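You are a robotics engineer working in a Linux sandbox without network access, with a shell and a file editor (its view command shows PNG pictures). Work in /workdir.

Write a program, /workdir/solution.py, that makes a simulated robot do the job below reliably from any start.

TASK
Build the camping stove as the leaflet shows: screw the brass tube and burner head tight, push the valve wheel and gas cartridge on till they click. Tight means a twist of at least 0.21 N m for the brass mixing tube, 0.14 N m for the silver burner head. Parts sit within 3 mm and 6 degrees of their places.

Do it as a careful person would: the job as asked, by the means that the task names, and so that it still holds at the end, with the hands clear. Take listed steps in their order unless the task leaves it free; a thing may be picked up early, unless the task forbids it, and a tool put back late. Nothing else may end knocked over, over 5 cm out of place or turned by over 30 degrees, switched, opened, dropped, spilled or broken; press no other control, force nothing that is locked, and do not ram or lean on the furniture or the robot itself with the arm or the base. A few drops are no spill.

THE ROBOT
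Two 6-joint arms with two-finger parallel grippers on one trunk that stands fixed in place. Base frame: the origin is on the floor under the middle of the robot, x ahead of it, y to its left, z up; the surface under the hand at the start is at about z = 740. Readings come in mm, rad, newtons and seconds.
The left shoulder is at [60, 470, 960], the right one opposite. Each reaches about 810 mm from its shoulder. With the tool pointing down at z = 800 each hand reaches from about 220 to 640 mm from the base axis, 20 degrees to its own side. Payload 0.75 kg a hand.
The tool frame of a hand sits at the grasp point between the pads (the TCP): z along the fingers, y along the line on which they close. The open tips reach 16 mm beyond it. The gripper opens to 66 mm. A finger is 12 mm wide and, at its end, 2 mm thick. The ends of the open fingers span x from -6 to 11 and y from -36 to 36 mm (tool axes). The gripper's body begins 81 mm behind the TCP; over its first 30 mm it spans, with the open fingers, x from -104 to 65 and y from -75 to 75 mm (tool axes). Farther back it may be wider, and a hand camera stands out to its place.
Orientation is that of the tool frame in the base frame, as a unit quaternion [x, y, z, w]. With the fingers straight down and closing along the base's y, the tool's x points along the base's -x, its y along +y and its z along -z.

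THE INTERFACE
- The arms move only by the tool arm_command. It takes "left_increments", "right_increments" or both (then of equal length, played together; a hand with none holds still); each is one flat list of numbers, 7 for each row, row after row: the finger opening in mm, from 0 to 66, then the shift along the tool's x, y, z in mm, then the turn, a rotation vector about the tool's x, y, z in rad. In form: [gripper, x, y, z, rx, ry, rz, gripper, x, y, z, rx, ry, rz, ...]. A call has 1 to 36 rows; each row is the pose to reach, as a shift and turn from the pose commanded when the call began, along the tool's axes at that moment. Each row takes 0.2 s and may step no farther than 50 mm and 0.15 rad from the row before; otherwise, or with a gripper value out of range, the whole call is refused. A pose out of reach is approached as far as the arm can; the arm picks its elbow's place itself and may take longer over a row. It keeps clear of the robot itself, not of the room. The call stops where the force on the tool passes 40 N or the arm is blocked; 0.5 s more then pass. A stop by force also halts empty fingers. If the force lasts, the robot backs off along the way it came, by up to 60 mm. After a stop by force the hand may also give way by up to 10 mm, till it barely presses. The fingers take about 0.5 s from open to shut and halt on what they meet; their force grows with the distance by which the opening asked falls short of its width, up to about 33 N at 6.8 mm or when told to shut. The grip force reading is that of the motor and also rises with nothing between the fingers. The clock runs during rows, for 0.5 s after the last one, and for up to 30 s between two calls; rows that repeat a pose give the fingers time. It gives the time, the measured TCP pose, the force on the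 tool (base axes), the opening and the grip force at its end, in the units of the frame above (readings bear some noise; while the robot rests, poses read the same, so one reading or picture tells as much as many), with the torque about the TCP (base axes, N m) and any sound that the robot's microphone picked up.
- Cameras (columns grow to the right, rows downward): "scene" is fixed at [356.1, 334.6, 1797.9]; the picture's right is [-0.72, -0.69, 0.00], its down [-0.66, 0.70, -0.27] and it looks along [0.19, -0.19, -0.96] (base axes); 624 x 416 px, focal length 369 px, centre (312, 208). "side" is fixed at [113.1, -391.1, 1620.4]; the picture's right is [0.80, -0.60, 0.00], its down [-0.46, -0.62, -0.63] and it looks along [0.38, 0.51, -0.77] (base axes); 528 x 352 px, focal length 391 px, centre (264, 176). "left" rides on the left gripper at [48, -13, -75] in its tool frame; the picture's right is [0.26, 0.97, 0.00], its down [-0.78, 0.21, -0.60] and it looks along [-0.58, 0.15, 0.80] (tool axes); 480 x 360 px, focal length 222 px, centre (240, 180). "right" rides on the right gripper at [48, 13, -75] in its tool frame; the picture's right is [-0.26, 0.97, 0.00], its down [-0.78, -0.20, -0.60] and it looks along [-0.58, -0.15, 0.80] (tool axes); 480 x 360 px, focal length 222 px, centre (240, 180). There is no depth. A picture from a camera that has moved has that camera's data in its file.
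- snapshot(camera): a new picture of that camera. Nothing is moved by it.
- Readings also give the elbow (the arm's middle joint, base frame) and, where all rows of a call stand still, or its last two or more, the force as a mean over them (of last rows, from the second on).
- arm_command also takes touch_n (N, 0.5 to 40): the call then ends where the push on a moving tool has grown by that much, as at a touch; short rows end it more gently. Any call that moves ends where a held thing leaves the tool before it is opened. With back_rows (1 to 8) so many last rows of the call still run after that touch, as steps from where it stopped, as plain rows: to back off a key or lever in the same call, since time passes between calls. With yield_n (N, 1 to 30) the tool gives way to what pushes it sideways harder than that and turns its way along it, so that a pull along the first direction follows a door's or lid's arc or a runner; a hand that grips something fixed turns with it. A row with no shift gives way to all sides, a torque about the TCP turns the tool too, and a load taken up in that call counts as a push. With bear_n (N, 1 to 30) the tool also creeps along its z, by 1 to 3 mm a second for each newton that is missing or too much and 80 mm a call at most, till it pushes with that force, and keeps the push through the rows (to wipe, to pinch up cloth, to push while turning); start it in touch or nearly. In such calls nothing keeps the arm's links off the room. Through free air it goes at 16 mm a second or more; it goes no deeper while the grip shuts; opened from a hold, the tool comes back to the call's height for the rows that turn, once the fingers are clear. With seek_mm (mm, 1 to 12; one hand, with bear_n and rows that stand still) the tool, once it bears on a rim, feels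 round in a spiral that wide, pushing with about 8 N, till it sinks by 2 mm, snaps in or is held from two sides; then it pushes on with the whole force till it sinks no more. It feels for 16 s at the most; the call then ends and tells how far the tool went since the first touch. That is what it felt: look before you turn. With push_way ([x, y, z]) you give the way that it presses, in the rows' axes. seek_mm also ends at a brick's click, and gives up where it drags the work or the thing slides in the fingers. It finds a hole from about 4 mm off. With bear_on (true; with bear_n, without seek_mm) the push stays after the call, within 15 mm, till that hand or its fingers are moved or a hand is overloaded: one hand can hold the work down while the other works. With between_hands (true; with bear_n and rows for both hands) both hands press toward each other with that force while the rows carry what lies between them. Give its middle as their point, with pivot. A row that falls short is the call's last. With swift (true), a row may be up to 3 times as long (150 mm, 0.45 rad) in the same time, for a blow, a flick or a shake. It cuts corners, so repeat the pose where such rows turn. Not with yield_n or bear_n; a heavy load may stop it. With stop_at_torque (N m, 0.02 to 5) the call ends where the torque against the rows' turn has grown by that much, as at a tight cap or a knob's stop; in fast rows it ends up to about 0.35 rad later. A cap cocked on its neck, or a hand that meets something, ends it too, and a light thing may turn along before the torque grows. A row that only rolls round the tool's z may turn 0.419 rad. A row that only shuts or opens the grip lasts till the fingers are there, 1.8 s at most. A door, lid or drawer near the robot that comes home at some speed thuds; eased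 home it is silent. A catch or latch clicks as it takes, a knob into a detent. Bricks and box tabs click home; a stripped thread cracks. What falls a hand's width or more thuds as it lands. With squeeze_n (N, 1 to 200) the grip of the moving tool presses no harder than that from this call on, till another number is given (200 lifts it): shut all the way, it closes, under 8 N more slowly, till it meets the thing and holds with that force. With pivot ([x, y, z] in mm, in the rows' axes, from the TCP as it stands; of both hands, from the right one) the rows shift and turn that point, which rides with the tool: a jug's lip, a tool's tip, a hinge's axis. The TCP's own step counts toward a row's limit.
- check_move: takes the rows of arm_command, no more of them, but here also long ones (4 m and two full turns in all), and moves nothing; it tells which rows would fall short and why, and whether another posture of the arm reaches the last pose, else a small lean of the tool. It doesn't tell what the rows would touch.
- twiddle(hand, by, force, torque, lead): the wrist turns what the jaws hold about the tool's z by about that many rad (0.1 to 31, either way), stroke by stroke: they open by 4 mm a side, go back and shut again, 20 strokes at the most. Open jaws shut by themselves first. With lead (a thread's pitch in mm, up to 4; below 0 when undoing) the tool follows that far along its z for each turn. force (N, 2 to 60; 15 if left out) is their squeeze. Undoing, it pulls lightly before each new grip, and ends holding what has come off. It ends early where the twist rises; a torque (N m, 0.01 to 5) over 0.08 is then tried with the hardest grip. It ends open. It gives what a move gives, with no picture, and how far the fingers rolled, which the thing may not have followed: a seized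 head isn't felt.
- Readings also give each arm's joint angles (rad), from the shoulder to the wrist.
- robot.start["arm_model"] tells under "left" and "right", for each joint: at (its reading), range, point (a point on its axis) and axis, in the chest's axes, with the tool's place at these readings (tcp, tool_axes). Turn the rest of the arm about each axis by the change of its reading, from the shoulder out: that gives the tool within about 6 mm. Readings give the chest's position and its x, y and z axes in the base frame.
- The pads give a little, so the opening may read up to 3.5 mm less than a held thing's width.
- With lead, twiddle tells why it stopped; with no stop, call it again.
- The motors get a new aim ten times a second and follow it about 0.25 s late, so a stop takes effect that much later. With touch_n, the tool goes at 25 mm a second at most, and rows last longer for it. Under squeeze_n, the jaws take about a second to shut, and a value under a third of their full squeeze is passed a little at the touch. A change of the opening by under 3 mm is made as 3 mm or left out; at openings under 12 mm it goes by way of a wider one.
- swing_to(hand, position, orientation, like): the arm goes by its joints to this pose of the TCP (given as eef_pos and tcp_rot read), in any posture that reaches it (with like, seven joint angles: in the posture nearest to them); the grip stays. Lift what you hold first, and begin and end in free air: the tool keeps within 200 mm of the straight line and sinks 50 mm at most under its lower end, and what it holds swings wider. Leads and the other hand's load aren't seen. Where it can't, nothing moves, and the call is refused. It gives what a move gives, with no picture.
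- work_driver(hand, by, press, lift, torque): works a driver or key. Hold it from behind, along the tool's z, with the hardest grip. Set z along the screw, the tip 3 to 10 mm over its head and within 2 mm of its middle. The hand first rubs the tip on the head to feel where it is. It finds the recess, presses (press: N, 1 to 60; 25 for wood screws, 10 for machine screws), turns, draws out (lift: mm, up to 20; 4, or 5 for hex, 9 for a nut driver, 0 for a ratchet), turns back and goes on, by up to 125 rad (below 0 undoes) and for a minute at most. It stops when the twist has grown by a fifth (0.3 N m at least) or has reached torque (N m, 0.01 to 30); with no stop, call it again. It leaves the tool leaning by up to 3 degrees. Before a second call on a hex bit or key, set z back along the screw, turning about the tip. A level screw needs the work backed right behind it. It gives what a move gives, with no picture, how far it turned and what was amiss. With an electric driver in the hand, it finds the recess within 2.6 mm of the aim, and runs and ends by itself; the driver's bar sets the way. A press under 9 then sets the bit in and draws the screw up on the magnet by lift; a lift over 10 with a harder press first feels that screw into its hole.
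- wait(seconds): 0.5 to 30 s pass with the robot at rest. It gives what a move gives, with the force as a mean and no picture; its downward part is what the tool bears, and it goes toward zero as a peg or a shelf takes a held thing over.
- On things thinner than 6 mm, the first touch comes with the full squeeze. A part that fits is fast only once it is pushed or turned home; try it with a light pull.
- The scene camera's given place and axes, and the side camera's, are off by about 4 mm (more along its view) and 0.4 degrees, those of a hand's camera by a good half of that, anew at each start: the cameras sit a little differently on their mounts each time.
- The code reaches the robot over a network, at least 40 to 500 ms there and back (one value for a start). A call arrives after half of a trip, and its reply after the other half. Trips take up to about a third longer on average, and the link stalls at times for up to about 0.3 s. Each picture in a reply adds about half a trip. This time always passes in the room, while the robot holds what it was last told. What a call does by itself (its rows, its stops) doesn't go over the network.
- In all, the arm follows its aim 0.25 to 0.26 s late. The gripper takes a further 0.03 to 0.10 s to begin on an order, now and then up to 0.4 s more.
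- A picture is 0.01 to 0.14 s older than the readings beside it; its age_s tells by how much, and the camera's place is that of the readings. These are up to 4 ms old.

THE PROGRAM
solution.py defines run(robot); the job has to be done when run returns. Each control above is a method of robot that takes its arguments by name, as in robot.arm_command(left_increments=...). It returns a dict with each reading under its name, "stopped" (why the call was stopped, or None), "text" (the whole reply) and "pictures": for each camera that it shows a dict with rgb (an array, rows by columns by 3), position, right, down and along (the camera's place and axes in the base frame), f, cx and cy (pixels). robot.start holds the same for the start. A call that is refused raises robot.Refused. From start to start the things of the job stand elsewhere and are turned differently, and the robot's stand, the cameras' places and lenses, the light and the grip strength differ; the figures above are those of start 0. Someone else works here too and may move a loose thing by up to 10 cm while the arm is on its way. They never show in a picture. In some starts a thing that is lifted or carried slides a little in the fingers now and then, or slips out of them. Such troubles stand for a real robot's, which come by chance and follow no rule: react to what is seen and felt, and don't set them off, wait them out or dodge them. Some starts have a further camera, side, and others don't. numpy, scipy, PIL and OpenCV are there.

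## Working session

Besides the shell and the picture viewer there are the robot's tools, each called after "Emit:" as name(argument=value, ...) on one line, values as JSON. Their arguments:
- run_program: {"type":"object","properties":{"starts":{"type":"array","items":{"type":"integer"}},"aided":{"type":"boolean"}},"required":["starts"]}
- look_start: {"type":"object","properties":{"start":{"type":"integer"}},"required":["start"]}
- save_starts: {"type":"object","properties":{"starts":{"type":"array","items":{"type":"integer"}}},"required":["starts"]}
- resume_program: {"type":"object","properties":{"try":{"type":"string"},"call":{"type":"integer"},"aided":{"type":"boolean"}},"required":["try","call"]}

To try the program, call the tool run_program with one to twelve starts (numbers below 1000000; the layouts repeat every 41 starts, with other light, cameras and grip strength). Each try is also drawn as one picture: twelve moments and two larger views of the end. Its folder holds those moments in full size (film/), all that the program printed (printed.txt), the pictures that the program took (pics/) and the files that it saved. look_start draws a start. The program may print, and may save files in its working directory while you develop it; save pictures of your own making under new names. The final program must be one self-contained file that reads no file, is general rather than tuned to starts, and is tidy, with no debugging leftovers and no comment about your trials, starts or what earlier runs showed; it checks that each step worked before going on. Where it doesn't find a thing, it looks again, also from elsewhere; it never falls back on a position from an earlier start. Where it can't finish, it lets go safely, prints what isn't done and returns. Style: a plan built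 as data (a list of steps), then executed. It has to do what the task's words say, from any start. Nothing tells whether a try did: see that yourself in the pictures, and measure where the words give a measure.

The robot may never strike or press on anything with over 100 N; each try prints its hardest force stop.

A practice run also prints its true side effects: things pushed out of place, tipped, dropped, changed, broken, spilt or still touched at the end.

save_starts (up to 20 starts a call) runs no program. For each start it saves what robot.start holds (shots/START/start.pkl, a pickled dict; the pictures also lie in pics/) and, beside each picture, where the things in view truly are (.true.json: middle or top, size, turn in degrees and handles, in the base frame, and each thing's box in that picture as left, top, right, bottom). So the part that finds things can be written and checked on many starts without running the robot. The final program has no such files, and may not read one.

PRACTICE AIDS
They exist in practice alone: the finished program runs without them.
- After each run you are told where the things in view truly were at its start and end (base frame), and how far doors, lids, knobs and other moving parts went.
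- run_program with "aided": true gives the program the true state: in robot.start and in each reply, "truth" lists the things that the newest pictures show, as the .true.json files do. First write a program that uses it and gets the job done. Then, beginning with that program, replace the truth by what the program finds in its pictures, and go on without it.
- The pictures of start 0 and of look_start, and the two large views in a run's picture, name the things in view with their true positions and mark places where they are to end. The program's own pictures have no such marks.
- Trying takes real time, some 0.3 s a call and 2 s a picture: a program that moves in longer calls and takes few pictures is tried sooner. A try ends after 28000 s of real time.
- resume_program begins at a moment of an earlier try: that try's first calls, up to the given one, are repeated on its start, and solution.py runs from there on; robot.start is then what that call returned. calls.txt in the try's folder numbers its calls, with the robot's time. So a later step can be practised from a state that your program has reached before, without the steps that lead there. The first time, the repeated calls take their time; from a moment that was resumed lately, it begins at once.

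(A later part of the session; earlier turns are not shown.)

Emit:
run_program(starts=[892,893,895,897,898,900,901,947,950,955,958,976])

```text
start 892: the program ran to its end; ended at 2568 s after 891 calls; force stops 0; side effects: none; picture: runs/062_start892/film.png
truly, at the start (base frame, mm): black slotted dish middle [350.0, -378.0, 763.0], turned 129.0 degrees; steel pot arm middle [374.0, 339.0, 789.0], turned 0.0 degrees; steel pot arm middle [374.0, 289.0, 789.0], turned 0.0 degrees; steel pot arm middle [374.0, 239.0, 789.0], turned 0.0 degrees; gold wind petal middle [508.0, 374.0, 784.0], turned 0.0 degrees; gold wind petal middle [508.0, 334.0, 784.0], turned 0.0 degrees; gold wind petal middle [508.0, 294.0, 784.0], turned 0.0 degrees; gold wind petal middle [508.0, 254.0, 784.0], turned 0.0 degrees; gold wind petal middle [508.0, 214.0, 784.0], turned 0.0 degrees; gold wind petal middle [508.0, 174.0, 784.0], turned 0.0 degrees; brass mixing tube middle [414.0, -217.0, 772.0], turned -89.0 degrees; silver burner head middle [394.0, -139.0, 762.0], turned 51.0 degrees; black valve wheel middle [358.0, -75.0, 763.0], turned 141.0 degrees; blue gas cartridge middle [573.0, -183.0, 787.0], turned -180.0 degrees; orange stove body middle [458.0, 16.0, 786.0], turned -90.0 degrees; stove board middle [458.0, -10.0, 753.0], turned -90.0 degrees
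truly, at the end (base frame, mm): black slotted dish middle [457.0, 51.0, 801.0], turned -90.0 degrees; steel pot arm middle [413.0, 27.0, 831.0], turned -150.0 degrees; steel pot arm middle [457.0, 100.0, 831.0], turned 90.0 degrees; steel pot arm middle [501.0, 26.0, 831.0], turned -30.0 degrees; gold wind petal middle [488.0, 103.0, 825.0], turned -30.0 degrees; gold wind petal middle [518.0, 51.0, 825.0], turned -90.0 degrees; gold wind petal middle [427.0, 103.0, 825.0], turned 30.0 degrees; gold wind petal middle [397.0, 50.0, 825.0], turned -90.0 degrees; gold wind petal middle [427.0, -2.0, 825.0], turned -30.0 degrees; gold wind petal middle [488.0, -2.0, 825.0], turned -150.0 degrees; brass mixing tube middle [458.0, 50.0, 823.0], turned 16.0 degrees; silver burner head middle [458.0, 50.0, 838.0], turned 147.0 degrees; black valve wheel middle [458.0, -44.0, 816.0], turned 140.0 degrees; blue gas cartridge middle [457.0, -155.0, 788.0], turned 13.0 degrees; green hiking shorts middle [529.0, -693.0, 773.0], its own corners (two of the hem, then the upper outer ends) [[481.0, -683.0, 741.0], [487.0, -800.0, 741.0], [596.0, -814.0, 745.0], [622.0, -665.0, 743.0]], the middle of its top edge [550.0, -769.0, 741.0], 19% lying open
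Trying again: the petal 4 has slid in the fingers.
The stove is built.

start 893: the program ran to its end; ended at 2592 s after 1056 calls; force stops 0; side effects: none; picture: runs/062_start893/film.png
truly, at the start (base frame, mm): black slotted dish middle [414.0, -296.0, 763.0], turned 138.0 degrees; steel pot arm middle [423.0, 439.0, 789.0], turned 0.0 degrees; steel pot arm middle [423.0, 389.0, 789.0], turned 0.0 degrees; steel pot arm middle [423.0, 339.0, 789.0], turned 0.0 degrees; gold wind petal middle [558.0, 474.0, 784.0], turned 0.0 degrees; gold wind petal middle [558.0, 434.0, 784.0], turned 0.0 degrees; gold wind petal middle [558.0, 394.0, 784.0], turned 0.0 degrees; gold wind petal middle [558.0, 354.0, 784.0], turned 0.0 degrees; gold wind petal middle [558.0, 314.0, 784.0], turned 0.0 degrees; gold wind petal middle [558.0, 274.0, 784.0], turned 0.0 degrees; brass mixing tube middle [525.0, -92.0, 772.0], turned 113.0 degrees; silver burner head middle [439.0, -22.0, 762.0], turned 33.0 degrees; black valve wheel middle [373.0, 44.0, 763.0], turned -117.0 degrees; blue gas cartridge middle [623.0, -83.0, 787.0], turned -180.0 degrees; orange stove body middle [508.0, 117.0, 786.0], turned -90.0 degrees; stove board middle [508.0, 90.0, 753.0], turned -90.0 degrees
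truly, at the end (base frame, mm): black slotted dish middle [461.0, 136.0, 801.0], turned -85.0 degrees; steel pot arm middle [421.0, 107.0, 831.0], turned -144.0 degrees; steel pot arm middle [457.0, 185.0, 831.0], turned 95.0 degrees; steel pot arm middle [506.0, 116.0, 831.0], turned -24.0 degrees; gold wind petal middle [486.0, 192.0, 825.0], turned -25.0 degrees; gold wind petal middle [522.0, 142.0, 825.0], turned -85.0 degrees; gold wind petal middle [427.0, 186.0, 825.0], turned -145.0 degrees; gold wind petal middle [401.0, 130.0, 825.0], turned -85.0 degrees; gold wind petal middle [436.0, 81.0, 825.0], turned -25.0 degrees; gold wind petal middle [496.0, 86.0, 825.0], turned -145.0 degrees; brass mixing tube middle [462.0, 136.0, 823.0], turned 138.0 degrees; silver burner head middle [462.0, 136.0, 838.0], turned 44.0 degrees; black valve wheel middle [471.0, 42.0, 816.0], turned -97.0 degrees; blue gas cartridge middle [482.0, -69.0, 788.0], turned 9.0 degrees; green hiking shorts middle [579.0, -592.0, 773.0], its own corners (two of the hem, then the upper outer ends) [[532.0, -582.0, 741.0], [537.0, -699.0, 741.0], [646.0, -714.0, 745.0], [672.0, -565.0, 743.0]], the middle of its top edge [601.0, -669.0, 741.0], 19% lying open
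Trying again: the stove had stuck aslant in its nest.
The stove is built.

start 895: the program ran to its end; ended at 2290 s after 908 calls; force stops 1, the hardest at 47 N; side effects: none; picture: runs/062_start895/film.png
truly, at the start (base frame, mm): black slotted dish middle [352.0, -280.0, 763.0], turned 132.0 degrees; steel pot arm middle [374.0, 439.0, 789.0], turned 0.0 degrees; steel pot arm middle [374.0, 389.0, 789.0], turned 0.0 degrees; steel pot arm middle [374.0, 339.0, 789.0], turned 0.0 degrees; gold wind petal middle [508.0, 474.0, 784.0], turned 0.0 degrees; gold wind petal middle [508.0, 434.0, 784.0], turned 0.0 degrees; gold wind petal middle [508.0, 394.0, 784.0], turned 0.0 degrees; gold wind petal middle [508.0, 354.0, 784.0], turned 0.0 degrees; gold wind petal middle [508.0, 314.0, 784.0], turned 0.0 degrees; gold wind petal middle [508.0, 274.0, 784.0], turned 0.0 degrees; brass mixing tube middle [482.0, -131.0, 772.0], turned -177.0 degrees; silver burner head middle [350.0, 113.0, 762.0], turned 70.0 degrees; black valve wheel middle [503.0, -2.0, 763.0], turned 116.0 degrees; blue gas cartridge middle [573.0, -83.0, 787.0], turned -180.0 degrees; stove board middle [458.0, 90.0, 753.0], turned -90.0 degrees; orange stove body middle [458.0, 116.0, 786.0], turned -90.0 degrees
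truly, at the end (base frame, mm): black slotted dish middle [459.0, 150.0, 801.0], turned 150.0 degrees; steel pot arm middle [415.0, 127.0, 831.0], turned -150.0 degrees; steel pot arm middle [459.0, 199.0, 831.0], turned 90.0 degrees; steel pot arm middle [503.0, 127.0, 831.0], turned -30.0 degrees; gold wind petal middle [489.0, 203.0, 825.0], turned -30.0 degrees; gold wind petal middle [520.0, 150.0, 825.0], turned -90.0 degrees; gold wind petal middle [429.0, 203.0, 825.0], turned 30.0 degrees; gold wind petal middle [398.0, 150.0, 825.0], turned -90.0 degrees; gold wind petal middle [429.0, 97.0, 825.0], turned -30.0 degrees; gold wind petal middle [489.0, 97.0, 825.0], turned 30.0 degrees; brass mixing tube middle [459.0, 150.0, 823.0], turned -143.0 degrees; silver burner head middle [459.0, 150.0, 838.0], turned 69.0 degrees; black valve wheel middle [459.0, 56.0, 816.0], turned 115.0 degrees; blue gas cartridge middle [458.0, -56.0, 788.0], turned 108.0 degrees; green hiking shorts middle [529.0, -593.0, 773.0], its own corners (two of the hem, then the upper outer ends) [[481.0, -583.0, 741.0], [487.0, -700.0, 741.0], [596.0, -714.0, 745.0], [622.0, -565.0, 743.0]], the middle of its top edge [550.0, -669.0, 741.0], 19% lying open
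Trying again: the stove had stuck aslant in its nest.
Trying again: the left hand was stopped: stopped in row 6 (left hand): the force on the tool passed its limit at 47 N (the readings are from after the stop); the commanded pose is now the measured one.
The stove is built.

start 897: the program ran to its end; ended at 2728 s after 1085 calls; force stops 1, the hardest at 40 N; side effects: none; picture: runs/062_start897/film.png
truly, at the start (base frame, mm): black slotted dish middle [479.0, -278.0, 763.0], turned -70.0 degrees; steel pot arm middle [474.0, 489.0, 789.0], turned 0.0 degrees; steel pot arm middle [474.0, 439.0, 789.0], turned 0.0 degrees; steel pot arm middle [474.0, 389.0, 789.0], turned 0.0 degrees; gold wind petal middle [608.0, 524.0, 784.0], turned 0.0 degrees; gold wind petal middle [608.0, 484.0, 784.0], turned 0.0 degrees; gold wind petal middle [608.0, 444.0, 784.0], turned 0.0 degrees; gold wind petal middle [608.0, 404.0, 784.0], turned 0.0 degrees; gold wind petal middle [608.0, 364.0, 784.0], turned 0.0 degrees; gold wind petal middle [608.0, 324.0, 784.0], turned 0.0 degrees; brass mixing tube middle [604.0, -61.0, 772.0], turned 58.0 degrees; silver burner head middle [595.0, 16.0, 762.0], turned 38.0 degrees; black valve wheel middle [455.0, -58.0, 763.0], turned 113.0 degrees; blue gas cartridge middle [673.0, -33.0, 787.0], turned -180.0 degrees; orange stove body middle [558.0, 166.0, 786.0], turned -90.0 degrees; stove board middle [558.0, 140.0, 753.0], turned -90.0 degrees
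truly, at the end (base frame, mm): black slotted dish middle [515.0, 186.0, 801.0], turned -85.0 degrees; steel pot arm middle [476.0, 156.0, 831.0], turned -145.0 degrees; steel pot arm middle [511.0, 235.0, 831.0], turned 95.0 degrees; steel pot arm middle [560.0, 165.0, 831.0], turned -25.0 degrees; gold wind petal middle [541.0, 241.0, 825.0], turned -25.0 degrees; gold wind petal middle [576.0, 191.0, 825.0], turned -85.0 degrees; gold wind petal middle [480.0, 236.0, 825.0], turned 35.0 degrees; gold wind petal middle [454.0, 181.0, 825.0], turned -85.0 degrees; gold wind petal middle [490.0, 131.0, 825.0], turned -25.0 degrees; gold wind petal middle [550.0, 136.0, 825.0], turned -145.0 degrees; brass mixing tube middle [515.0, 186.0, 823.0], turned 93.0 degrees; silver burner head middle [515.0, 186.0, 838.0], turned 23.0 degrees; black valve wheel middle [522.0, 92.0, 816.0], turned 137.0 degrees; blue gas cartridge middle [532.0, -19.0, 788.0], turned -175.0 degrees; green hiking shorts middle [629.0, -543.0, 773.0], its own corners (two of the hem, then the upper outer ends) [[581.0, -533.0, 741.0], [587.0, -650.0, 741.0], [696.0, -664.0, 745.0], [722.0, -515.0, 743.0]], the middle of its top edge [650.0, -619.0, 741.0], 19% lying open
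Trying again: the head slipped out of the right hand.
Trying again: the stove had stuck aslant in its nest.
The stove is built.

start 898: the program ran to its end; ended at 1900 s after 786 calls; force stops 1, the hardest at 40 N; side effects: none; picture: runs/062_start898/film.png
truly, at the start (base frame, mm): black slotted dish middle [437.0, -316.0, 763.0], turned 14.0 degrees; steel pot arm middle [324.0, 439.0, 789.0], turned 0.0 degrees; steel pot arm middle [324.0, 389.0, 789.0], turned 0.0 degrees; steel pot arm middle [324.0, 339.0, 789.0], turned 0.0 degrees; gold wind petal middle [458.0, 474.0, 784.0], turned 0.0 degrees; gold wind petal middle [458.0, 434.0, 784.0], turned 0.0 degrees; gold wind petal middle [458.0, 394.0, 784.0], turned 0.0 degrees; gold wind petal middle [458.0, 354.0, 784.0], turned 0.0 degrees; gold wind petal middle [458.0, 314.0, 784.0], turned 0.0 degrees; gold wind petal middle [458.0, 274.0, 784.0], turned 0.0 degrees; brass mixing tube middle [501.0, 80.0, 772.0], turned -12.0 degrees; silver burner head middle [273.0, 129.0, 762.0], turned -13.0 degrees; black valve wheel middle [392.0, -179.0, 763.0], turned 143.0 degrees; blue gas cartridge middle [523.0, -83.0, 787.0], turned -180.0 degrees; orange stove body middle [408.0, 116.0, 786.0], turned -90.0 degrees; stove board middle [408.0, 90.0, 753.0], turned -90.0 degrees
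truly, at the end (base frame, mm): black slotted dish middle [407.0, 151.0, 801.0], turned 150.0 degrees; steel pot arm middle [363.0, 127.0, 831.0], turned -150.0 degrees; steel pot arm middle [407.0, 200.0, 831.0], turned 91.0 degrees; steel pot arm middle [451.0, 128.0, 831.0], turned -30.0 degrees; gold wind petal middle [438.0, 203.0, 825.0], turned -30.0 degrees; gold wind petal middle [468.0, 151.0, 825.0], turned -90.0 degrees; gold wind petal middle [377.0, 203.0, 825.0], turned -150.0 degrees; gold wind petal middle [347.0, 150.0, 825.0], turned -90.0 degrees; gold wind petal middle [377.0, 98.0, 825.0], turned -30.0 degrees; gold wind petal middle [438.0, 98.0, 825.0], turned 30.0 degrees; brass mixing tube middle [408.0, 150.0, 823.0], turned -14.0 degrees; silver burner head middle [408.0, 150.0, 838.0], turned -19.0 degrees; black valve wheel middle [408.0, 56.0, 816.0], turned -157.0 degrees; blue gas cartridge middle [409.0, -56.0, 788.0], turned 158.0 degrees; green hiking shorts middle [479.0, -593.0, 773.0], its own corners (two of the hem, then the upper outer ends) [[431.0, -583.0, 741.0], [437.0, -700.0, 741.0], [546.0, -714.0, 745.0], [572.0, -565.0, 743.0]], the middle of its top edge [500.0, -669.0, 741.0], 19% lying open
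Trying again: the stove had stuck aslant in its nest.
The stove is built.

start 900: the program ran to its end; ended at 3119 s after 1183 calls; force stops 0; side effects: none; picture: runs/062_start900/film.png
truly, at the start (base frame, mm): black slotted dish middle [498.0, -377.0, 763.0], turned 116.0 degrees; steel pot arm middle [473.0, 339.0, 789.0], turned 0.0 degrees; steel pot arm middle [473.0, 289.0, 789.0], turned 0.0 degrees; steel pot arm middle [473.0, 239.0, 789.0], turned 0.0 degrees; gold wind petal middle [608.0, 374.0, 784.0], turned 0.0 degrees; gold wind petal middle [608.0, 334.0, 784.0], turned 0.0 degrees; gold wind petal middle [608.0, 294.0, 784.0], turned 0.0 degrees; gold wind petal middle [608.0, 254.0, 784.0], turned 0.0 degrees; gold wind petal middle [608.0, 214.0, 784.0], turned 0.0 degrees; gold wind petal middle [608.0, 174.0, 784.0], turned 0.0 degrees; brass mixing tube middle [427.0, -253.0, 772.0], turned 127.0 degrees; silver burner head middle [456.0, -35.0, 762.0], turned -53.0 degrees; black valve wheel middle [601.0, -240.0, 763.0], turned -155.0 degrees; blue gas cartridge middle [673.0, -183.0, 787.0], turned -180.0 degrees; orange stove body middle [558.0, 17.0, 786.0], turned -90.0 degrees; stove board middle [558.0, -10.0, 753.0], turned -90.0 degrees
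truly, at the end (base frame, mm): black slotted dish middle [513.0, 37.0, 801.0], turned 35.0 degrees; steel pot arm middle [472.0, 9.0, 831.0], turned -145.0 degrees; steel pot arm middle [509.0, 86.0, 831.0], turned 95.0 degrees; steel pot arm middle [558.0, 16.0, 831.0], turned -25.0 degrees; gold wind petal middle [539.0, 92.0, 825.0], turned -25.0 degrees; gold wind petal middle [574.0, 42.0, 825.0], turned -85.0 degrees; gold wind petal middle [479.0, 87.0, 825.0], turned 35.0 degrees; gold wind petal middle [453.0, 33.0, 825.0], turned -85.0 degrees; gold wind petal middle [488.0, -18.0, 825.0], turned -25.0 degrees; gold wind petal middle [548.0, -13.0, 825.0], turned -145.0 degrees; brass mixing tube middle [513.0, 37.0, 823.0], turned -121.0 degrees; silver burner head middle [513.0, 37.0, 838.0], turned -45.0 degrees; black valve wheel middle [521.0, -56.0, 816.0], turned -123.0 degrees; blue gas cartridge middle [531.0, -168.0, 788.0], turned 8.0 degrees
The stove is built.

start 901: the program ran to its end; ended at 2084 s after 888 calls; force stops 0; side effects: none; picture: runs/062_start901/film.png
truly, at the start (base frame, mm): black slotted dish middle [441.0, -376.0, 763.0], turned -71.0 degrees; steel pot arm middle [374.0, 389.0, 789.0], turned 0.0 degrees; steel pot arm middle [374.0, 339.0, 789.0], turned 0.0 degrees; steel pot arm middle [374.0, 289.0, 789.0], turned 0.0 degrees; gold wind petal middle [508.0, 424.0, 784.0], turned 0.0 degrees; gold wind petal middle [508.0, 384.0, 784.0], turned 0.0 degrees; gold wind petal middle [508.0, 344.0, 784.0], turned 0.0 degrees; gold wind petal middle [508.0, 304.0, 784.0], turned 0.0 degrees; gold wind petal middle [508.0, 264.0, 784.0], turned 0.0 degrees; gold wind petal middle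 [508.0, 224.0, 784.0], turned 0.0 degrees; brass mixing tube middle [554.0, 56.0, 772.0], turned -19.0 degrees; silver burner head middle [341.0, 44.0, 762.0], turned 125.0 degrees; black valve wheel middle [353.0, -127.0, 763.0], turned -118.0 degrees; blue gas cartridge middle [573.0, -133.0, 787.0], turned -180.0 degrees; orange stove body middle [458.0, 66.0, 786.0], turned -90.0 degrees; stove board middle [458.0, 40.0, 753.0], turned -90.0 degrees
truly, at the end (base frame, mm): black slotted dish middle [458.0, 100.0, 801.0], turned 30.0 degrees; steel pot arm middle [414.0, 77.0, 831.0], turned -150.0 degrees; steel pot arm middle [458.0, 149.0, 831.0], turned 90.0 degrees; steel pot arm middle [502.0, 77.0, 831.0], turned -30.0 degrees; gold wind petal middle [488.0, 153.0, 825.0], turned -30.0 degrees; gold wind petal middle [519.0, 99.0, 825.0], turned -90.0 degrees; gold wind petal middle [428.0, 153.0, 825.0], turned -150.0 degrees; gold wind petal middle [397.0, 100.0, 825.0], turned -90.0 degrees; gold wind petal middle [427.0, 47.0, 825.0], turned -30.0 degrees; gold wind petal middle [488.0, 47.0, 825.0], turned -150.0 degrees; brass mixing tube middle [458.0, 100.0, 823.0], turned -125.0 degrees; silver burner head middle [458.0, 100.0, 838.0], turned 118.0 degrees; black valve wheel middle [458.0, 6.0, 816.0], turned -89.0 degrees; blue gas cartridge middle [459.0, -106.0, 788.0], turned 177.0 degrees; green hiking shorts middle [529.0, -643.0, 773.0], its own corners (two of the hem, then the upper outer ends) [[481.0, -633.0, 741.0], [487.0, -750.0, 741.0], [596.0, -764.0, 745.0], [622.0, -615.0, 743.0]], the middle of its top edge [550.0, -719.0, 741.0], 19% lying open
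The stove is built.

start 947: the program ran to its end; ended at 3044 s after 1176 calls; force stops 0; side effects: none; picture: runs/062_start947/film.png
truly, at the start (base frame, mm): black slotted dish middle [539.0, -312.0, 763.0], turned 70.0 degrees; steel pot arm middle [474.0, 439.0, 789.0], turned 0.0 degrees; steel pot arm middle [474.0, 389.0, 789.0], turned 0.0 degrees; steel pot arm middle [474.0, 339.0, 789.0], turned 0.0 degrees; gold wind petal middle [608.0, 474.0, 784.0], turned 0.0 degrees; gold wind petal middle [608.0, 434.0, 784.0], turned 0.0 degrees; gold wind petal middle [608.0, 394.0, 784.0], turned 0.0 degrees; gold wind petal middle [608.0, 354.0, 784.0], turned 0.0 degrees; gold wind petal middle [608.0, 314.0, 784.0], turned 0.0 degrees; gold wind petal middle [608.0, 274.0, 784.0], turned 0.0 degrees; brass mixing tube middle [708.0, 136.0, 772.0], turned 81.0 degrees; silver burner head middle [491.0, -47.0, 762.0], turned 96.0 degrees; black valve wheel middle [406.0, 7.0, 763.0], turned -39.0 degrees; blue gas cartridge middle [673.0, -83.0, 787.0], turned -180.0 degrees; orange stove body middle [558.0, 116.0, 786.0], turned -90.0 degrees; stove board middle [558.0, 90.0, 753.0], turned -90.0 degrees
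truly, at the end (base frame, mm): black slotted dish middle [514.0, 137.0, 801.0], turned 35.0 degrees; steel pot arm middle [473.0, 109.0, 831.0], turned -146.0 degrees; steel pot arm middle [510.0, 186.0, 831.0], turned 96.0 degrees; steel pot arm middle [559.0, 116.0, 831.0], turned -25.0 degrees; gold wind petal middle [540.0, 192.0, 825.0], turned -25.0 degrees; gold wind petal middle [575.0, 142.0, 825.0], turned -85.0 degrees; gold wind petal middle [479.0, 187.0, 825.0], turned 35.0 degrees; gold wind petal middle [454.0, 132.0, 825.0], turned -85.0 degrees; gold wind petal middle [488.0, 82.0, 825.0], turned -25.0 degrees; gold wind petal middle [549.0, 87.0, 825.0], turned -145.0 degrees; brass mixing tube middle [514.0, 137.0, 823.0], turned 123.0 degrees; silver burner head middle [514.0, 137.0, 838.0], turned 114.0 degrees; black valve wheel middle [522.0, 43.0, 816.0], turned -23.0 degrees; blue gas cartridge middle [532.0, -68.0, 788.0], turned -175.0 degrees; green hiking shorts middle [629.0, -593.0, 773.0], its own corners (two of the hem, then the upper outer ends) [[581.0, -583.0, 741.0], [587.0, -700.0, 741.0], [696.0, -714.0, 745.0], [722.0, -565.0, 743.0]], the middle of its top edge [650.0, -669.0, 741.0], 19% lying open
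Trying again: the petal 2 doesn't go into its seat.
Trying again: the petal 2 doesn't go into its seat.
Trying again: the petal 6 doesn't go into its seat.
The stove is built.

start 950: the program ran to its end; ended at 2269 s after 926 calls; force stops 0; side effects: none; picture: runs/062_start950/film.png
truly, at the start (base frame, mm): black slotted dish middle [485.0, -407.0, 763.0], turned -158.0 degrees; steel pot arm middle [374.0, 339.0, 789.0], turned 0.0 degrees; steel pot arm middle [374.0, 289.0, 789.0], turned 0.0 degrees; steel pot arm middle [374.0, 239.0, 789.0], turned 0.0 degrees; gold wind petal middle [508.0, 374.0, 784.0], turned 0.0 degrees; gold wind petal middle [508.0, 334.0, 784.0], turned 0.0 degrees; gold wind petal middle [508.0, 294.0, 784.0], turned 0.0 degrees; gold wind petal middle [508.0, 254.0, 784.0], turned 0.0 degrees; gold wind petal middle [508.0, 214.0, 784.0], turned 0.0 degrees; gold wind petal middle [508.0, 174.0, 784.0], turned 0.0 degrees; brass mixing tube middle [474.0, -130.0, 772.0], turned -128.0 degrees; silver burner head middle [452.0, -200.0, 762.0], turned -18.0 degrees; black valve wheel middle [324.0, 12.0, 763.0], turned 75.0 degrees; blue gas cartridge middle [573.0, -183.0, 787.0], turned -180.0 degrees; orange stove body middle [458.0, 16.0, 786.0], turned -90.0 degrees; stove board middle [458.0, -10.0, 753.0], turned -90.0 degrees
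truly, at the end (base frame, mm): black slotted dish middle [458.0, 50.0, 801.0], turned 149.0 degrees; steel pot arm middle [415.0, 25.0, 831.0], turned -151.0 degrees; steel pot arm middle [459.0, 99.0, 831.0], turned 90.0 degrees; steel pot arm middle [501.0, 25.0, 831.0], turned -31.0 degrees; gold wind petal middle [489.0, 102.0, 825.0], turned -31.0 degrees; gold wind petal middle [519.0, 49.0, 825.0], turned -91.0 degrees; gold wind petal middle [428.0, 103.0, 825.0], turned -151.0 degrees; gold wind petal middle [397.0, 50.0, 825.0], turned -91.0 degrees; gold wind petal middle [427.0, -2.0, 825.0], turned -31.0 degrees; gold wind petal middle [488.0, -3.0, 825.0], turned -151.0 degrees; brass mixing tube middle [458.0, 50.0, 823.0], turned -96.0 degrees; silver burner head middle [458.0, 50.0, 838.0], turned 64.0 degrees; black valve wheel middle [458.0, -44.0, 816.0], turned 60.0 degrees; blue gas cartridge middle [459.0, -156.0, 788.0], turned 117.0 degrees; green hiking shorts middle [529.0, -693.0, 773.0], its own corners (two of the hem, then the upper outer ends) [[481.0, -683.0, 741.0], [487.0, -800.0, 741.0], [596.0, -814.0, 745.0], [622.0, -665.0, 743.0]], the middle of its top edge [550.0, -769.0, 741.0], 19% lying open
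Trying again: the pot arm 2 has slid in the fingers.
The stove is built.

start 955: the program ran to its end; ended at 2238 s after 909 calls; force stops 1, the hardest at 40 N; side effects: none; picture: runs/062_start955/film.png
truly, at the start (base frame, mm): black slotted dish middle [328.0, -184.0, 763.0], turned 84.0 degrees; steel pot arm middle [374.0, 489.0, 789.0], turned 0.0 degrees; steel pot arm middle [374.0, 439.0, 789.0], turned 0.0 degrees; steel pot arm middle [374.0, 389.0, 789.0], turned 0.0 degrees; gold wind petal middle [508.0, 524.0, 784.0], turned 0.0 degrees; gold wind petal middle [508.0, 484.0, 784.0], turned 0.0 degrees; gold wind petal middle [508.0, 444.0, 784.0], turned 0.0 degrees; gold wind petal middle [508.0, 404.0, 784.0], turned 0.0 degrees; gold wind petal middle [508.0, 364.0, 784.0], turned 0.0 degrees; gold wind petal middle [508.0, 324.0, 784.0], turned 0.0 degrees; brass mixing tube middle [394.0, 27.0, 772.0], turned 141.0 degrees; silver burner head middle [301.0, -19.0, 762.0], turned -29.0 degrees; black valve wheel middle [470.0, -97.0, 763.0], turned 13.0 degrees; blue gas cartridge middle [573.0, -33.0, 787.0], turned -180.0 degrees; orange stove body middle [458.0, 166.0, 786.0], turned -90.0 degrees; stove board middle [458.0, 140.0, 753.0], turned -90.0 degrees
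truly, at the end (base frame, mm): black slotted dish middle [458.0, 200.0, 801.0], turned 29.0 degrees; steel pot arm middle [415.0, 176.0, 831.0], turned -151.0 degrees; steel pot arm middle [459.0, 249.0, 831.0], turned 89.0 degrees; steel pot arm middle [501.0, 175.0, 831.0], turned -31.0 degrees; gold wind petal middle [489.0, 252.0, 825.0], turned -31.0 degrees; gold wind petal middle [519.0, 199.0, 825.0], turned -91.0 degrees; gold wind petal middle [428.0, 253.0, 825.0], turned -151.0 degrees; gold wind petal middle [397.0, 201.0, 825.0], turned -91.0 degrees; gold wind petal middle [427.0, 148.0, 825.0], turned -31.0 degrees; gold wind petal middle [488.0, 147.0, 825.0], turned 29.0 degrees; brass mixing tube middle [458.0, 200.0, 823.0], turned 139.0 degrees; silver burner head middle [458.0, 200.0, 838.0], turned -12.0 degrees; black valve wheel middle [458.0, 106.0, 816.0], turned 54.0 degrees; blue gas cartridge middle [456.0, -5.0, 788.0], turned 179.0 degrees; green hiking shorts middle [529.0, -543.0, 773.0], its own corners (two of the hem, then the upper outer ends) [[481.0, -533.0, 741.0], [487.0, -650.0, 741.0], [596.0, -664.0, 745.0], [622.0, -515.0, 743.0]], the middle of its top edge [550.0, -619.0, 741.0], 19% lying open; orange stove body middle [458.0, 167.0, 787.0], turned -90.0 degrees
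Trying again: the stove had stuck aslant in its nest.
Trying again: the petal 3 doesn't go into its seat.
The stove is built.

start 958: the program ran to its end; ended at 2265 s after 862 calls; force stops 1, the hardest at 40 N; side effects: none; picture: runs/062_start958/film.png
truly, at the start (base frame, mm): black slotted dish middle [431.0, -276.0, 763.0], turned -152.0 degrees; steel pot arm middle [323.0, 439.0, 789.0], turned 0.0 degrees; steel pot arm middle [323.0, 389.0, 789.0], turned 0.0 degrees; steel pot arm middle [323.0, 339.0, 789.0], turned 0.0 degrees; gold wind petal middle [458.0, 474.0, 784.0], turned 0.0 degrees; gold wind petal middle [458.0, 434.0, 784.0], turned 0.0 degrees; gold wind petal middle [458.0, 394.0, 784.0], turned 0.0 degrees; gold wind petal middle [458.0, 354.0, 784.0], turned 0.0 degrees; gold wind petal middle [458.0, 314.0, 784.0], turned 0.0 degrees; gold wind petal middle [458.0, 274.0, 784.0], turned 0.0 degrees; brass mixing tube middle [352.0, -150.0, 772.0], turned -23.0 degrees; silver burner head middle [319.0, 68.0, 762.0], turned 174.0 degrees; black valve wheel middle [431.0, -70.0, 763.0], turned 20.0 degrees; blue gas cartridge middle [523.0, -83.0, 787.0], turned -180.0 degrees; orange stove body middle [408.0, 117.0, 786.0], turned -90.0 degrees; stove board middle [408.0, 90.0, 753.0], turned -90.0 degrees
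truly, at the end (base frame, mm): black slotted dish middle [409.0, 151.0, 801.0], turned -89.0 degrees; steel pot arm middle [367.0, 124.0, 831.0], turned -149.0 degrees; steel pot arm middle [408.0, 201.0, 831.0], turned 91.0 degrees; steel pot arm middle [452.0, 127.0, 831.0], turned -29.0 degrees; gold wind petal middle [438.0, 204.0, 825.0], turned -29.0 degrees; gold wind petal middle [469.0, 152.0, 825.0], turned -89.0 degrees; gold wind petal middle [378.0, 203.0, 825.0], turned 31.0 degrees; gold wind petal middle [348.0, 150.0, 825.0], turned -89.0 degrees; gold wind petal middle [379.0, 98.0, 825.0], turned -29.0 degrees; gold wind petal middle [440.0, 99.0, 825.0], turned 31.0 degrees; brass mixing tube middle [408.0, 151.0, 823.0], turned -5.0 degrees; silver burner head middle [408.0, 151.0, 838.0], turned -145.0 degrees; black valve wheel middle [408.0, 57.0, 816.0], turned 33.0 degrees; blue gas cartridge middle [408.0, -55.0, 788.0], turned 169.0 degrees; green hiking shorts middle [479.0, -592.0, 773.0], its own corners (two of the hem, then the upper outer ends) [[432.0, -582.0, 741.0], [437.0, -699.0, 741.0], [546.0, -714.0, 745.0], [572.0, -565.0, 743.0]], the middle of its top edge [501.0, -669.0, 741.0], 19% lying open
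Trying again: the stove had stuck aslant in its nest.
The stove is built.

start 976: the program ran to its end; ended at 2347 s after 911 calls; force stops 0; side effects: none; picture: runs/062_start976/film.png
truly, at the start (base frame, mm): black slotted dish middle [474.0, -327.0, 763.0], turned 80.0 degrees; steel pot arm middle [374.0, 389.0, 789.0], turned 0.0 degrees; steel pot arm middle [374.0, 339.0, 789.0], turned 0.0 degrees; steel pot arm middle [374.0, 289.0, 789.0], turned 0.0 degrees; gold wind petal middle [508.0, 424.0, 784.0], turned 0.0 degrees; gold wind petal middle [508.0, 384.0, 784.0], turned 0.0 degrees; gold wind petal middle [508.0, 344.0, 784.0], turned 0.0 degrees; gold wind petal middle [508.0, 304.0, 784.0], turned 0.0 degrees; gold wind petal middle [508.0, 264.0, 784.0], turned 0.0 degrees; gold wind petal middle [508.0, 224.0, 784.0], turned 0.0 degrees; brass mixing tube middle [354.0, -209.0, 772.0], turned -98.0 degrees; silver burner head middle [302.0, 42.0, 762.0], turned -24.0 degrees; black valve wheel middle [587.0, 3.0, 763.0], turned -39.0 degrees; blue gas cartridge middle [573.0, -133.0, 787.0], turned -180.0 degrees; orange stove body middle [458.0, 66.0, 786.0], turned -90.0 degrees; stove board middle [458.0, 40.0, 753.0], turned -90.0 degrees
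truly, at the end (base frame, mm): black slotted dish middle [413.0, 86.0, 801.0], turned 35.0 degrees; steel pot arm middle [372.0, 57.0, 831.0], turned -145.0 degrees; steel pot arm middle [409.0, 135.0, 831.0], turned 95.0 degrees; steel pot arm middle [457.0, 65.0, 831.0], turned -25.0 degrees; gold wind petal middle [439.0, 140.0, 825.0], turned -25.0 degrees; gold wind petal middle [473.0, 91.0, 825.0], turned -85.0 degrees; gold wind petal middle [378.0, 136.0, 825.0], turned -145.0 degrees; gold wind petal middle [352.0, 81.0, 825.0], turned -85.0 degrees; gold wind petal middle [387.0, 30.0, 825.0], turned -25.0 degrees; gold wind petal middle [447.0, 36.0, 825.0], turned -145.0 degrees; brass mixing tube middle [413.0, 86.0, 823.0], turned 156.0 degrees; silver burner head middle [413.0, 86.0, 838.0], turned -26.0 degrees; black valve wheel middle [421.0, -8.0, 816.0], turned -65.0 degrees; blue gas cartridge middle [432.0, -119.0, 788.0], turned 152.0 degrees; green hiking shorts middle [529.0, -643.0, 773.0], its own corners (two of the hem, then the upper outer ends) [[481.0, -633.0, 741.0], [487.0, -750.0, 741.0], [596.0, -764.0, 745.0], [622.0, -615.0, 743.0]], the middle of its top edge [550.0, -719.0, 741.0], 19% lying open
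The stove is built.
```

```bash
cd /workdir; cmp solution.py runs/062_start895/solution.py && echo same file; cp solution.py old/final3.py
cat > v/chk.py <<'E'
import numpy as np
# true end positions as reported: dish, 3 pot arms, 6 petals, tube, wheel, cartridge (x, y) and the dish's turn
D={892:(-90,[457,51,413,27,457,100,501,26,488,103,518,51,427,103,397,50,427,-2,488,-2,458,50,458,-44,457,-155]),
893:(-85,[461,136,421,107,457,185,506,116,486,192,522,142,427,186,401,130,436,81,496,86,462,136,471,42,482,-69]),
895:(150,[459,150,415,127,459,199,503,127,489,203,520,150,429,203,398,150,429,97,489,97,459,150,459,56,458,-56]),
897:(-85,[515,186,476,156,511,235,560,165,541,241,576,191,480,236,454,181,490,131,550,136,515,186,522,92,532,-19]),
898:(150,[407,151,363,127,407,200,451,128,438,203,468,151,377,203,347,150,377,98,438,98,408,150,408,56,409,-56]),
900:(35,[513,37,472,9,509,86,558,16,539,92,574,42,479,87,453,33,488,-18,548,-13,513,37,521,-56,531,-168]),
901:(30,[458,100,414,77,458,149,502,77,488,153,519,99,428,153,397,100,427,47,488,47,458,100,458,6,459,-106]),
947:(35,[514,137,473,109,510,186,559,116,540,192,575,142,479,187,454,132,488,82,549,87,514,137,522,43,532,-68]),
950:(149,[458,50,415,25,459,99,501,25,489,102,519,49,428,103,397,50,427,-2,488,-3,458,50,458,-44,459,-156]),
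955:(29,[458,200,415,176,459,249,501,175,489,252,519,199,428,253,397,201,427,148,488,147,458,200,458,106,456,-5]),
958:(-89,[409,151,367,124,408,201,452,127,438,204,469,152,378,203,348,150,379,98,440,99,408,151,408,57,408,-55]),
976:(35,[413,86,372,57,409,135,457,65,439,140,473,91,378,136,352,81,387,30,447,36,413,86,421,-8,432,-119])}
e=lambda r,a:r*np.exp(1j*np.radians(a))
want=np.array([0,*[e(49.3,a) for a in(210,90,330)],*[e(61,a) for a in(60,0,120,180,240,300)],0,-94.1j,-205.6j])
for s,(yaw,v) in D.items():
    p=np.array(v[::2])+1j*np.array(v[1::2]); p=p-p[10]
    R=-p[11]/abs(p[11])/1j; R2=-p[12]/abs(p[12])/1j; R=(R+R2)/abs(R+R2)
    print(s,'worst offset %.1f mm'%np.abs(p-want*R).max(),'dish turn %.1f deg'%((yaw-np.degrees(np.angle(R))-30+60)%120-60))
E
python v/chk.py
```

```text
same file
892 worst offset 2.7 mm dish turn 0.1 deg
893 worst offset 1.5 mm dish turn -0.5 deg
895 worst offset 2.2 mm dish turn 0.1 deg
897 worst offset 2.6 mm dish turn 0.5 deg
898 worst offset 2.9 mm dish turn -0.1 deg
900 worst offset 1.5 mm dish turn 0.0 deg
901 worst offset 2.2 mm dish turn -0.1 deg
947 worst offset 0.8 mm dish turn 0.1 deg
950 worst offset 1.2 mm dish turn -1.1 deg
955 worst offset 1.2 mm dish turn -0.7 deg
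958 worst offset 2.9 mm dish turn 1.0 deg
976 worst offset 1.4 mm dish turn -0.1 deg
```

View /workdir/runs/062_start897/film.png

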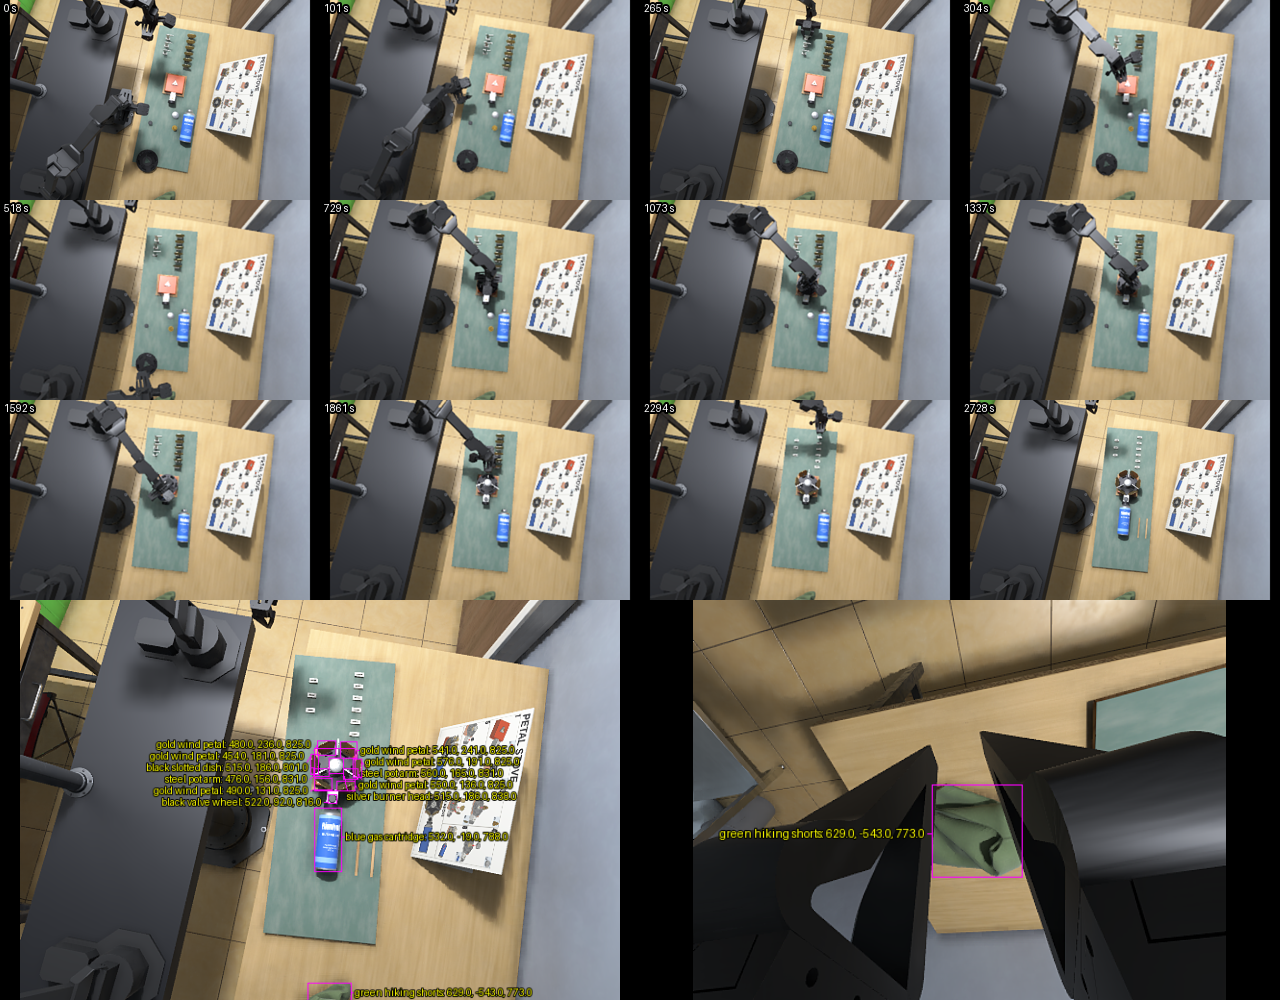

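View /workdir/runs/062_start895/film.png

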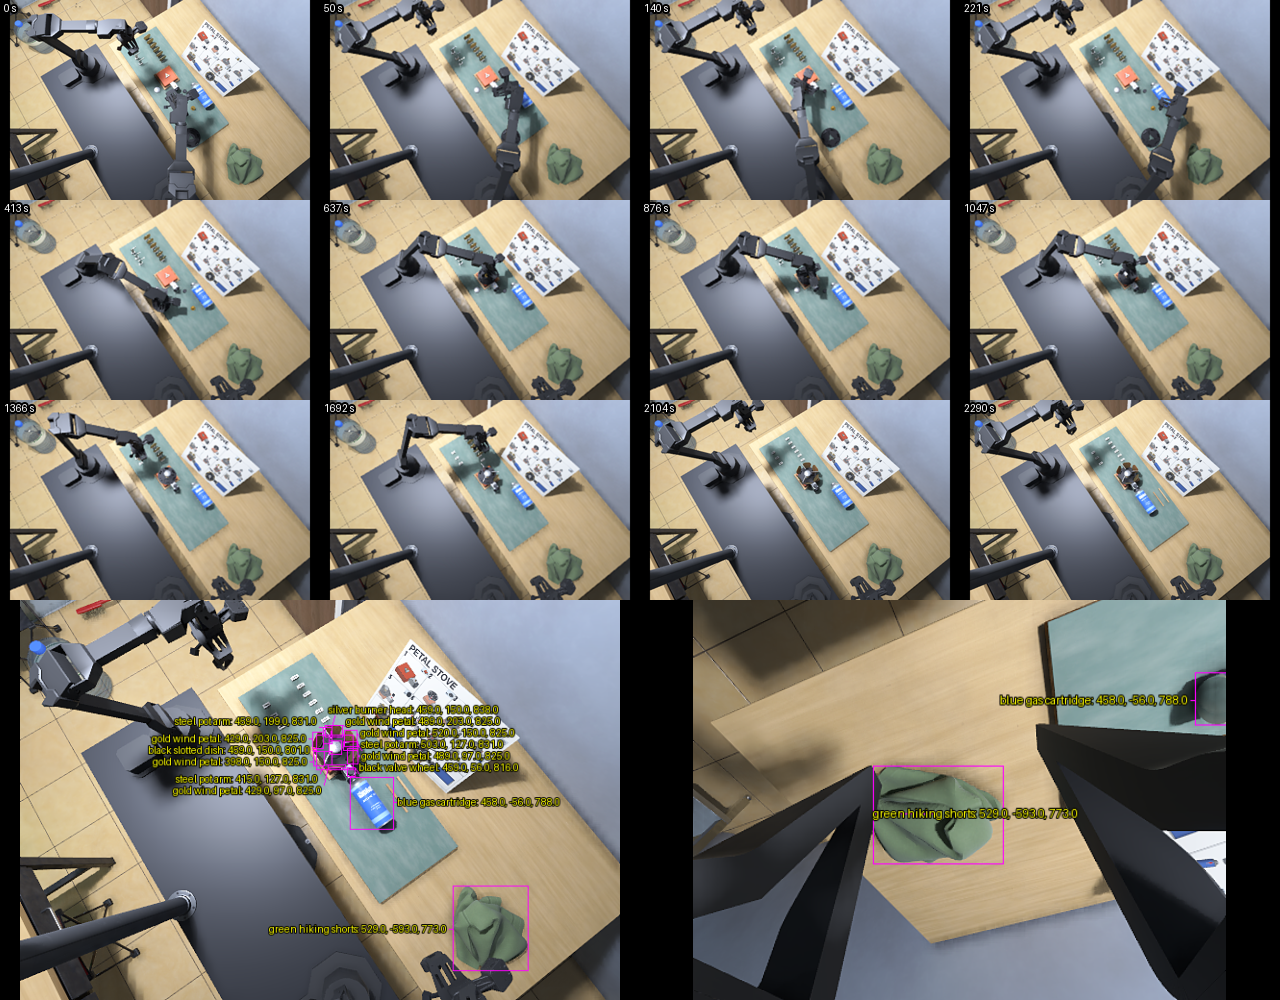

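```bash
cd /workdir; cat >> v/chk.py <<'E'
print('each part against what bears it (positions are rounded to 1 mm)')
names=['dish','arm1','arm2','arm3']+[f'petal{k}' for k in range(1,7)]+['tube','wheel','cartridge']
for s,(yaw,v) in D.items():
    p=np.array(v[::2])+1j*np.array(v[1::2]); R=e(1,(yaw-30+60)%120-60)
    c=np.mean(np.r_[p[0],p[4:10]-want[4:10]*R])
    off=(p[1:10]-c-want[1:10]*R); k=np.abs(off).argmax(); loc=off[k]/(want[1+k]*R/abs(want[1+k]))
    print(s,'dish %.1f'%abs(c-p[10]),'worst plate',names[1+k],'%.1f mm (radial %.1f, sideways %.1f)'%(abs(off[k]),loc.real,loc.imag),'petals %.1f'%np.abs(off[3:]).max())
E
python v/chk.py | tail -13; python - <<'E'
import glob,re,numpy as np
A=[];P=[]
for d in glob.glob('/workdir/runs/061_start*'):
    last={}
    for l in open(d+'/notes.txt'):
        m=re.match(r'\[\d+\] judged (p.*?) \[(.*?)\]',l)
        if m: last[m[1]]=np.array(m[2].split(),float)
    for k,v in last.items(): (A if k[:3]=='pot' else P).append(v)
for n,X in(('pot arms',np.array(A)),('petals',np.array(P))):
    print(n,len(X),'max foot shift %.1f'%np.linalg.norm(X[:,:3],axis=1).max(),'turn median %.1f max %.1f'%(np.median(np.linalg.norm(X[:,3:],axis=1)),np.linalg.norm(X[:,3:],axis=1).max()),'lean',np.percentile(abs(X[:,3]),[10,50,90]).round(1),'edgewise',np.percentile(abs(X[:,4]),[50,90,100]).round(1))
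E
```

```text
each part against what bears it (positions are rounded to 1 mm)
892 dish 0.8 worst plate arm1 2.0 mm (radial 1.0, sideways -1.8) petals 0.8
893 dish 0.7 worst plate petal1 1.2 mm (radial 0.1, sideways 1.2) petals 1.2
895 dish 0.0 worst plate arm3 2.1 mm (radial 0.3, sideways 2.1) petals 0.5
897 dish 0.1 worst plate arm1 2.1 mm (radial -0.0, sideways 2.1) petals 0.7
898 dish 0.8 worst plate arm3 2.3 mm (radial -0.3, sideways 2.2) petals 0.8
900 dish 0.5 worst plate petal4 1.2 mm (radial -0.4, sideways -1.1) petals 1.2
901 dish 0.2 worst plate arm3 2.3 mm (radial 0.4, sideways 2.3) petals 0.9
947 dish 0.1 worst plate arm1 0.8 mm (radial 0.5, sideways -0.7) petals 0.7
950 dish 0.1 worst plate arm1 1.0 mm (radial 0.4, sideways 0.9) petals 0.9
955 dish 0.0 worst plate arm3 0.8 mm (radial 0.4, sideways 0.7) petals 0.6
958 dish 0.7 worst plate arm1 1.7 mm (radial 0.4, sideways 1.7) petals 0.8
976 dish 0.4 worst plate petal1 1.1 mm (radial -0.7, sideways -0.9) petals 1.1
pot arms 36 max foot shift 1.2 turn median 0.8 max 4.0 lean [0.  0.3 3.2] edgewise [0.6 0.9 1.1]
petals 72 max foot shift 0.6 turn median 5.2 max 5.8 lean [4.6 5.1 5.5] edgewise [0.3 1.1 1.7]
```

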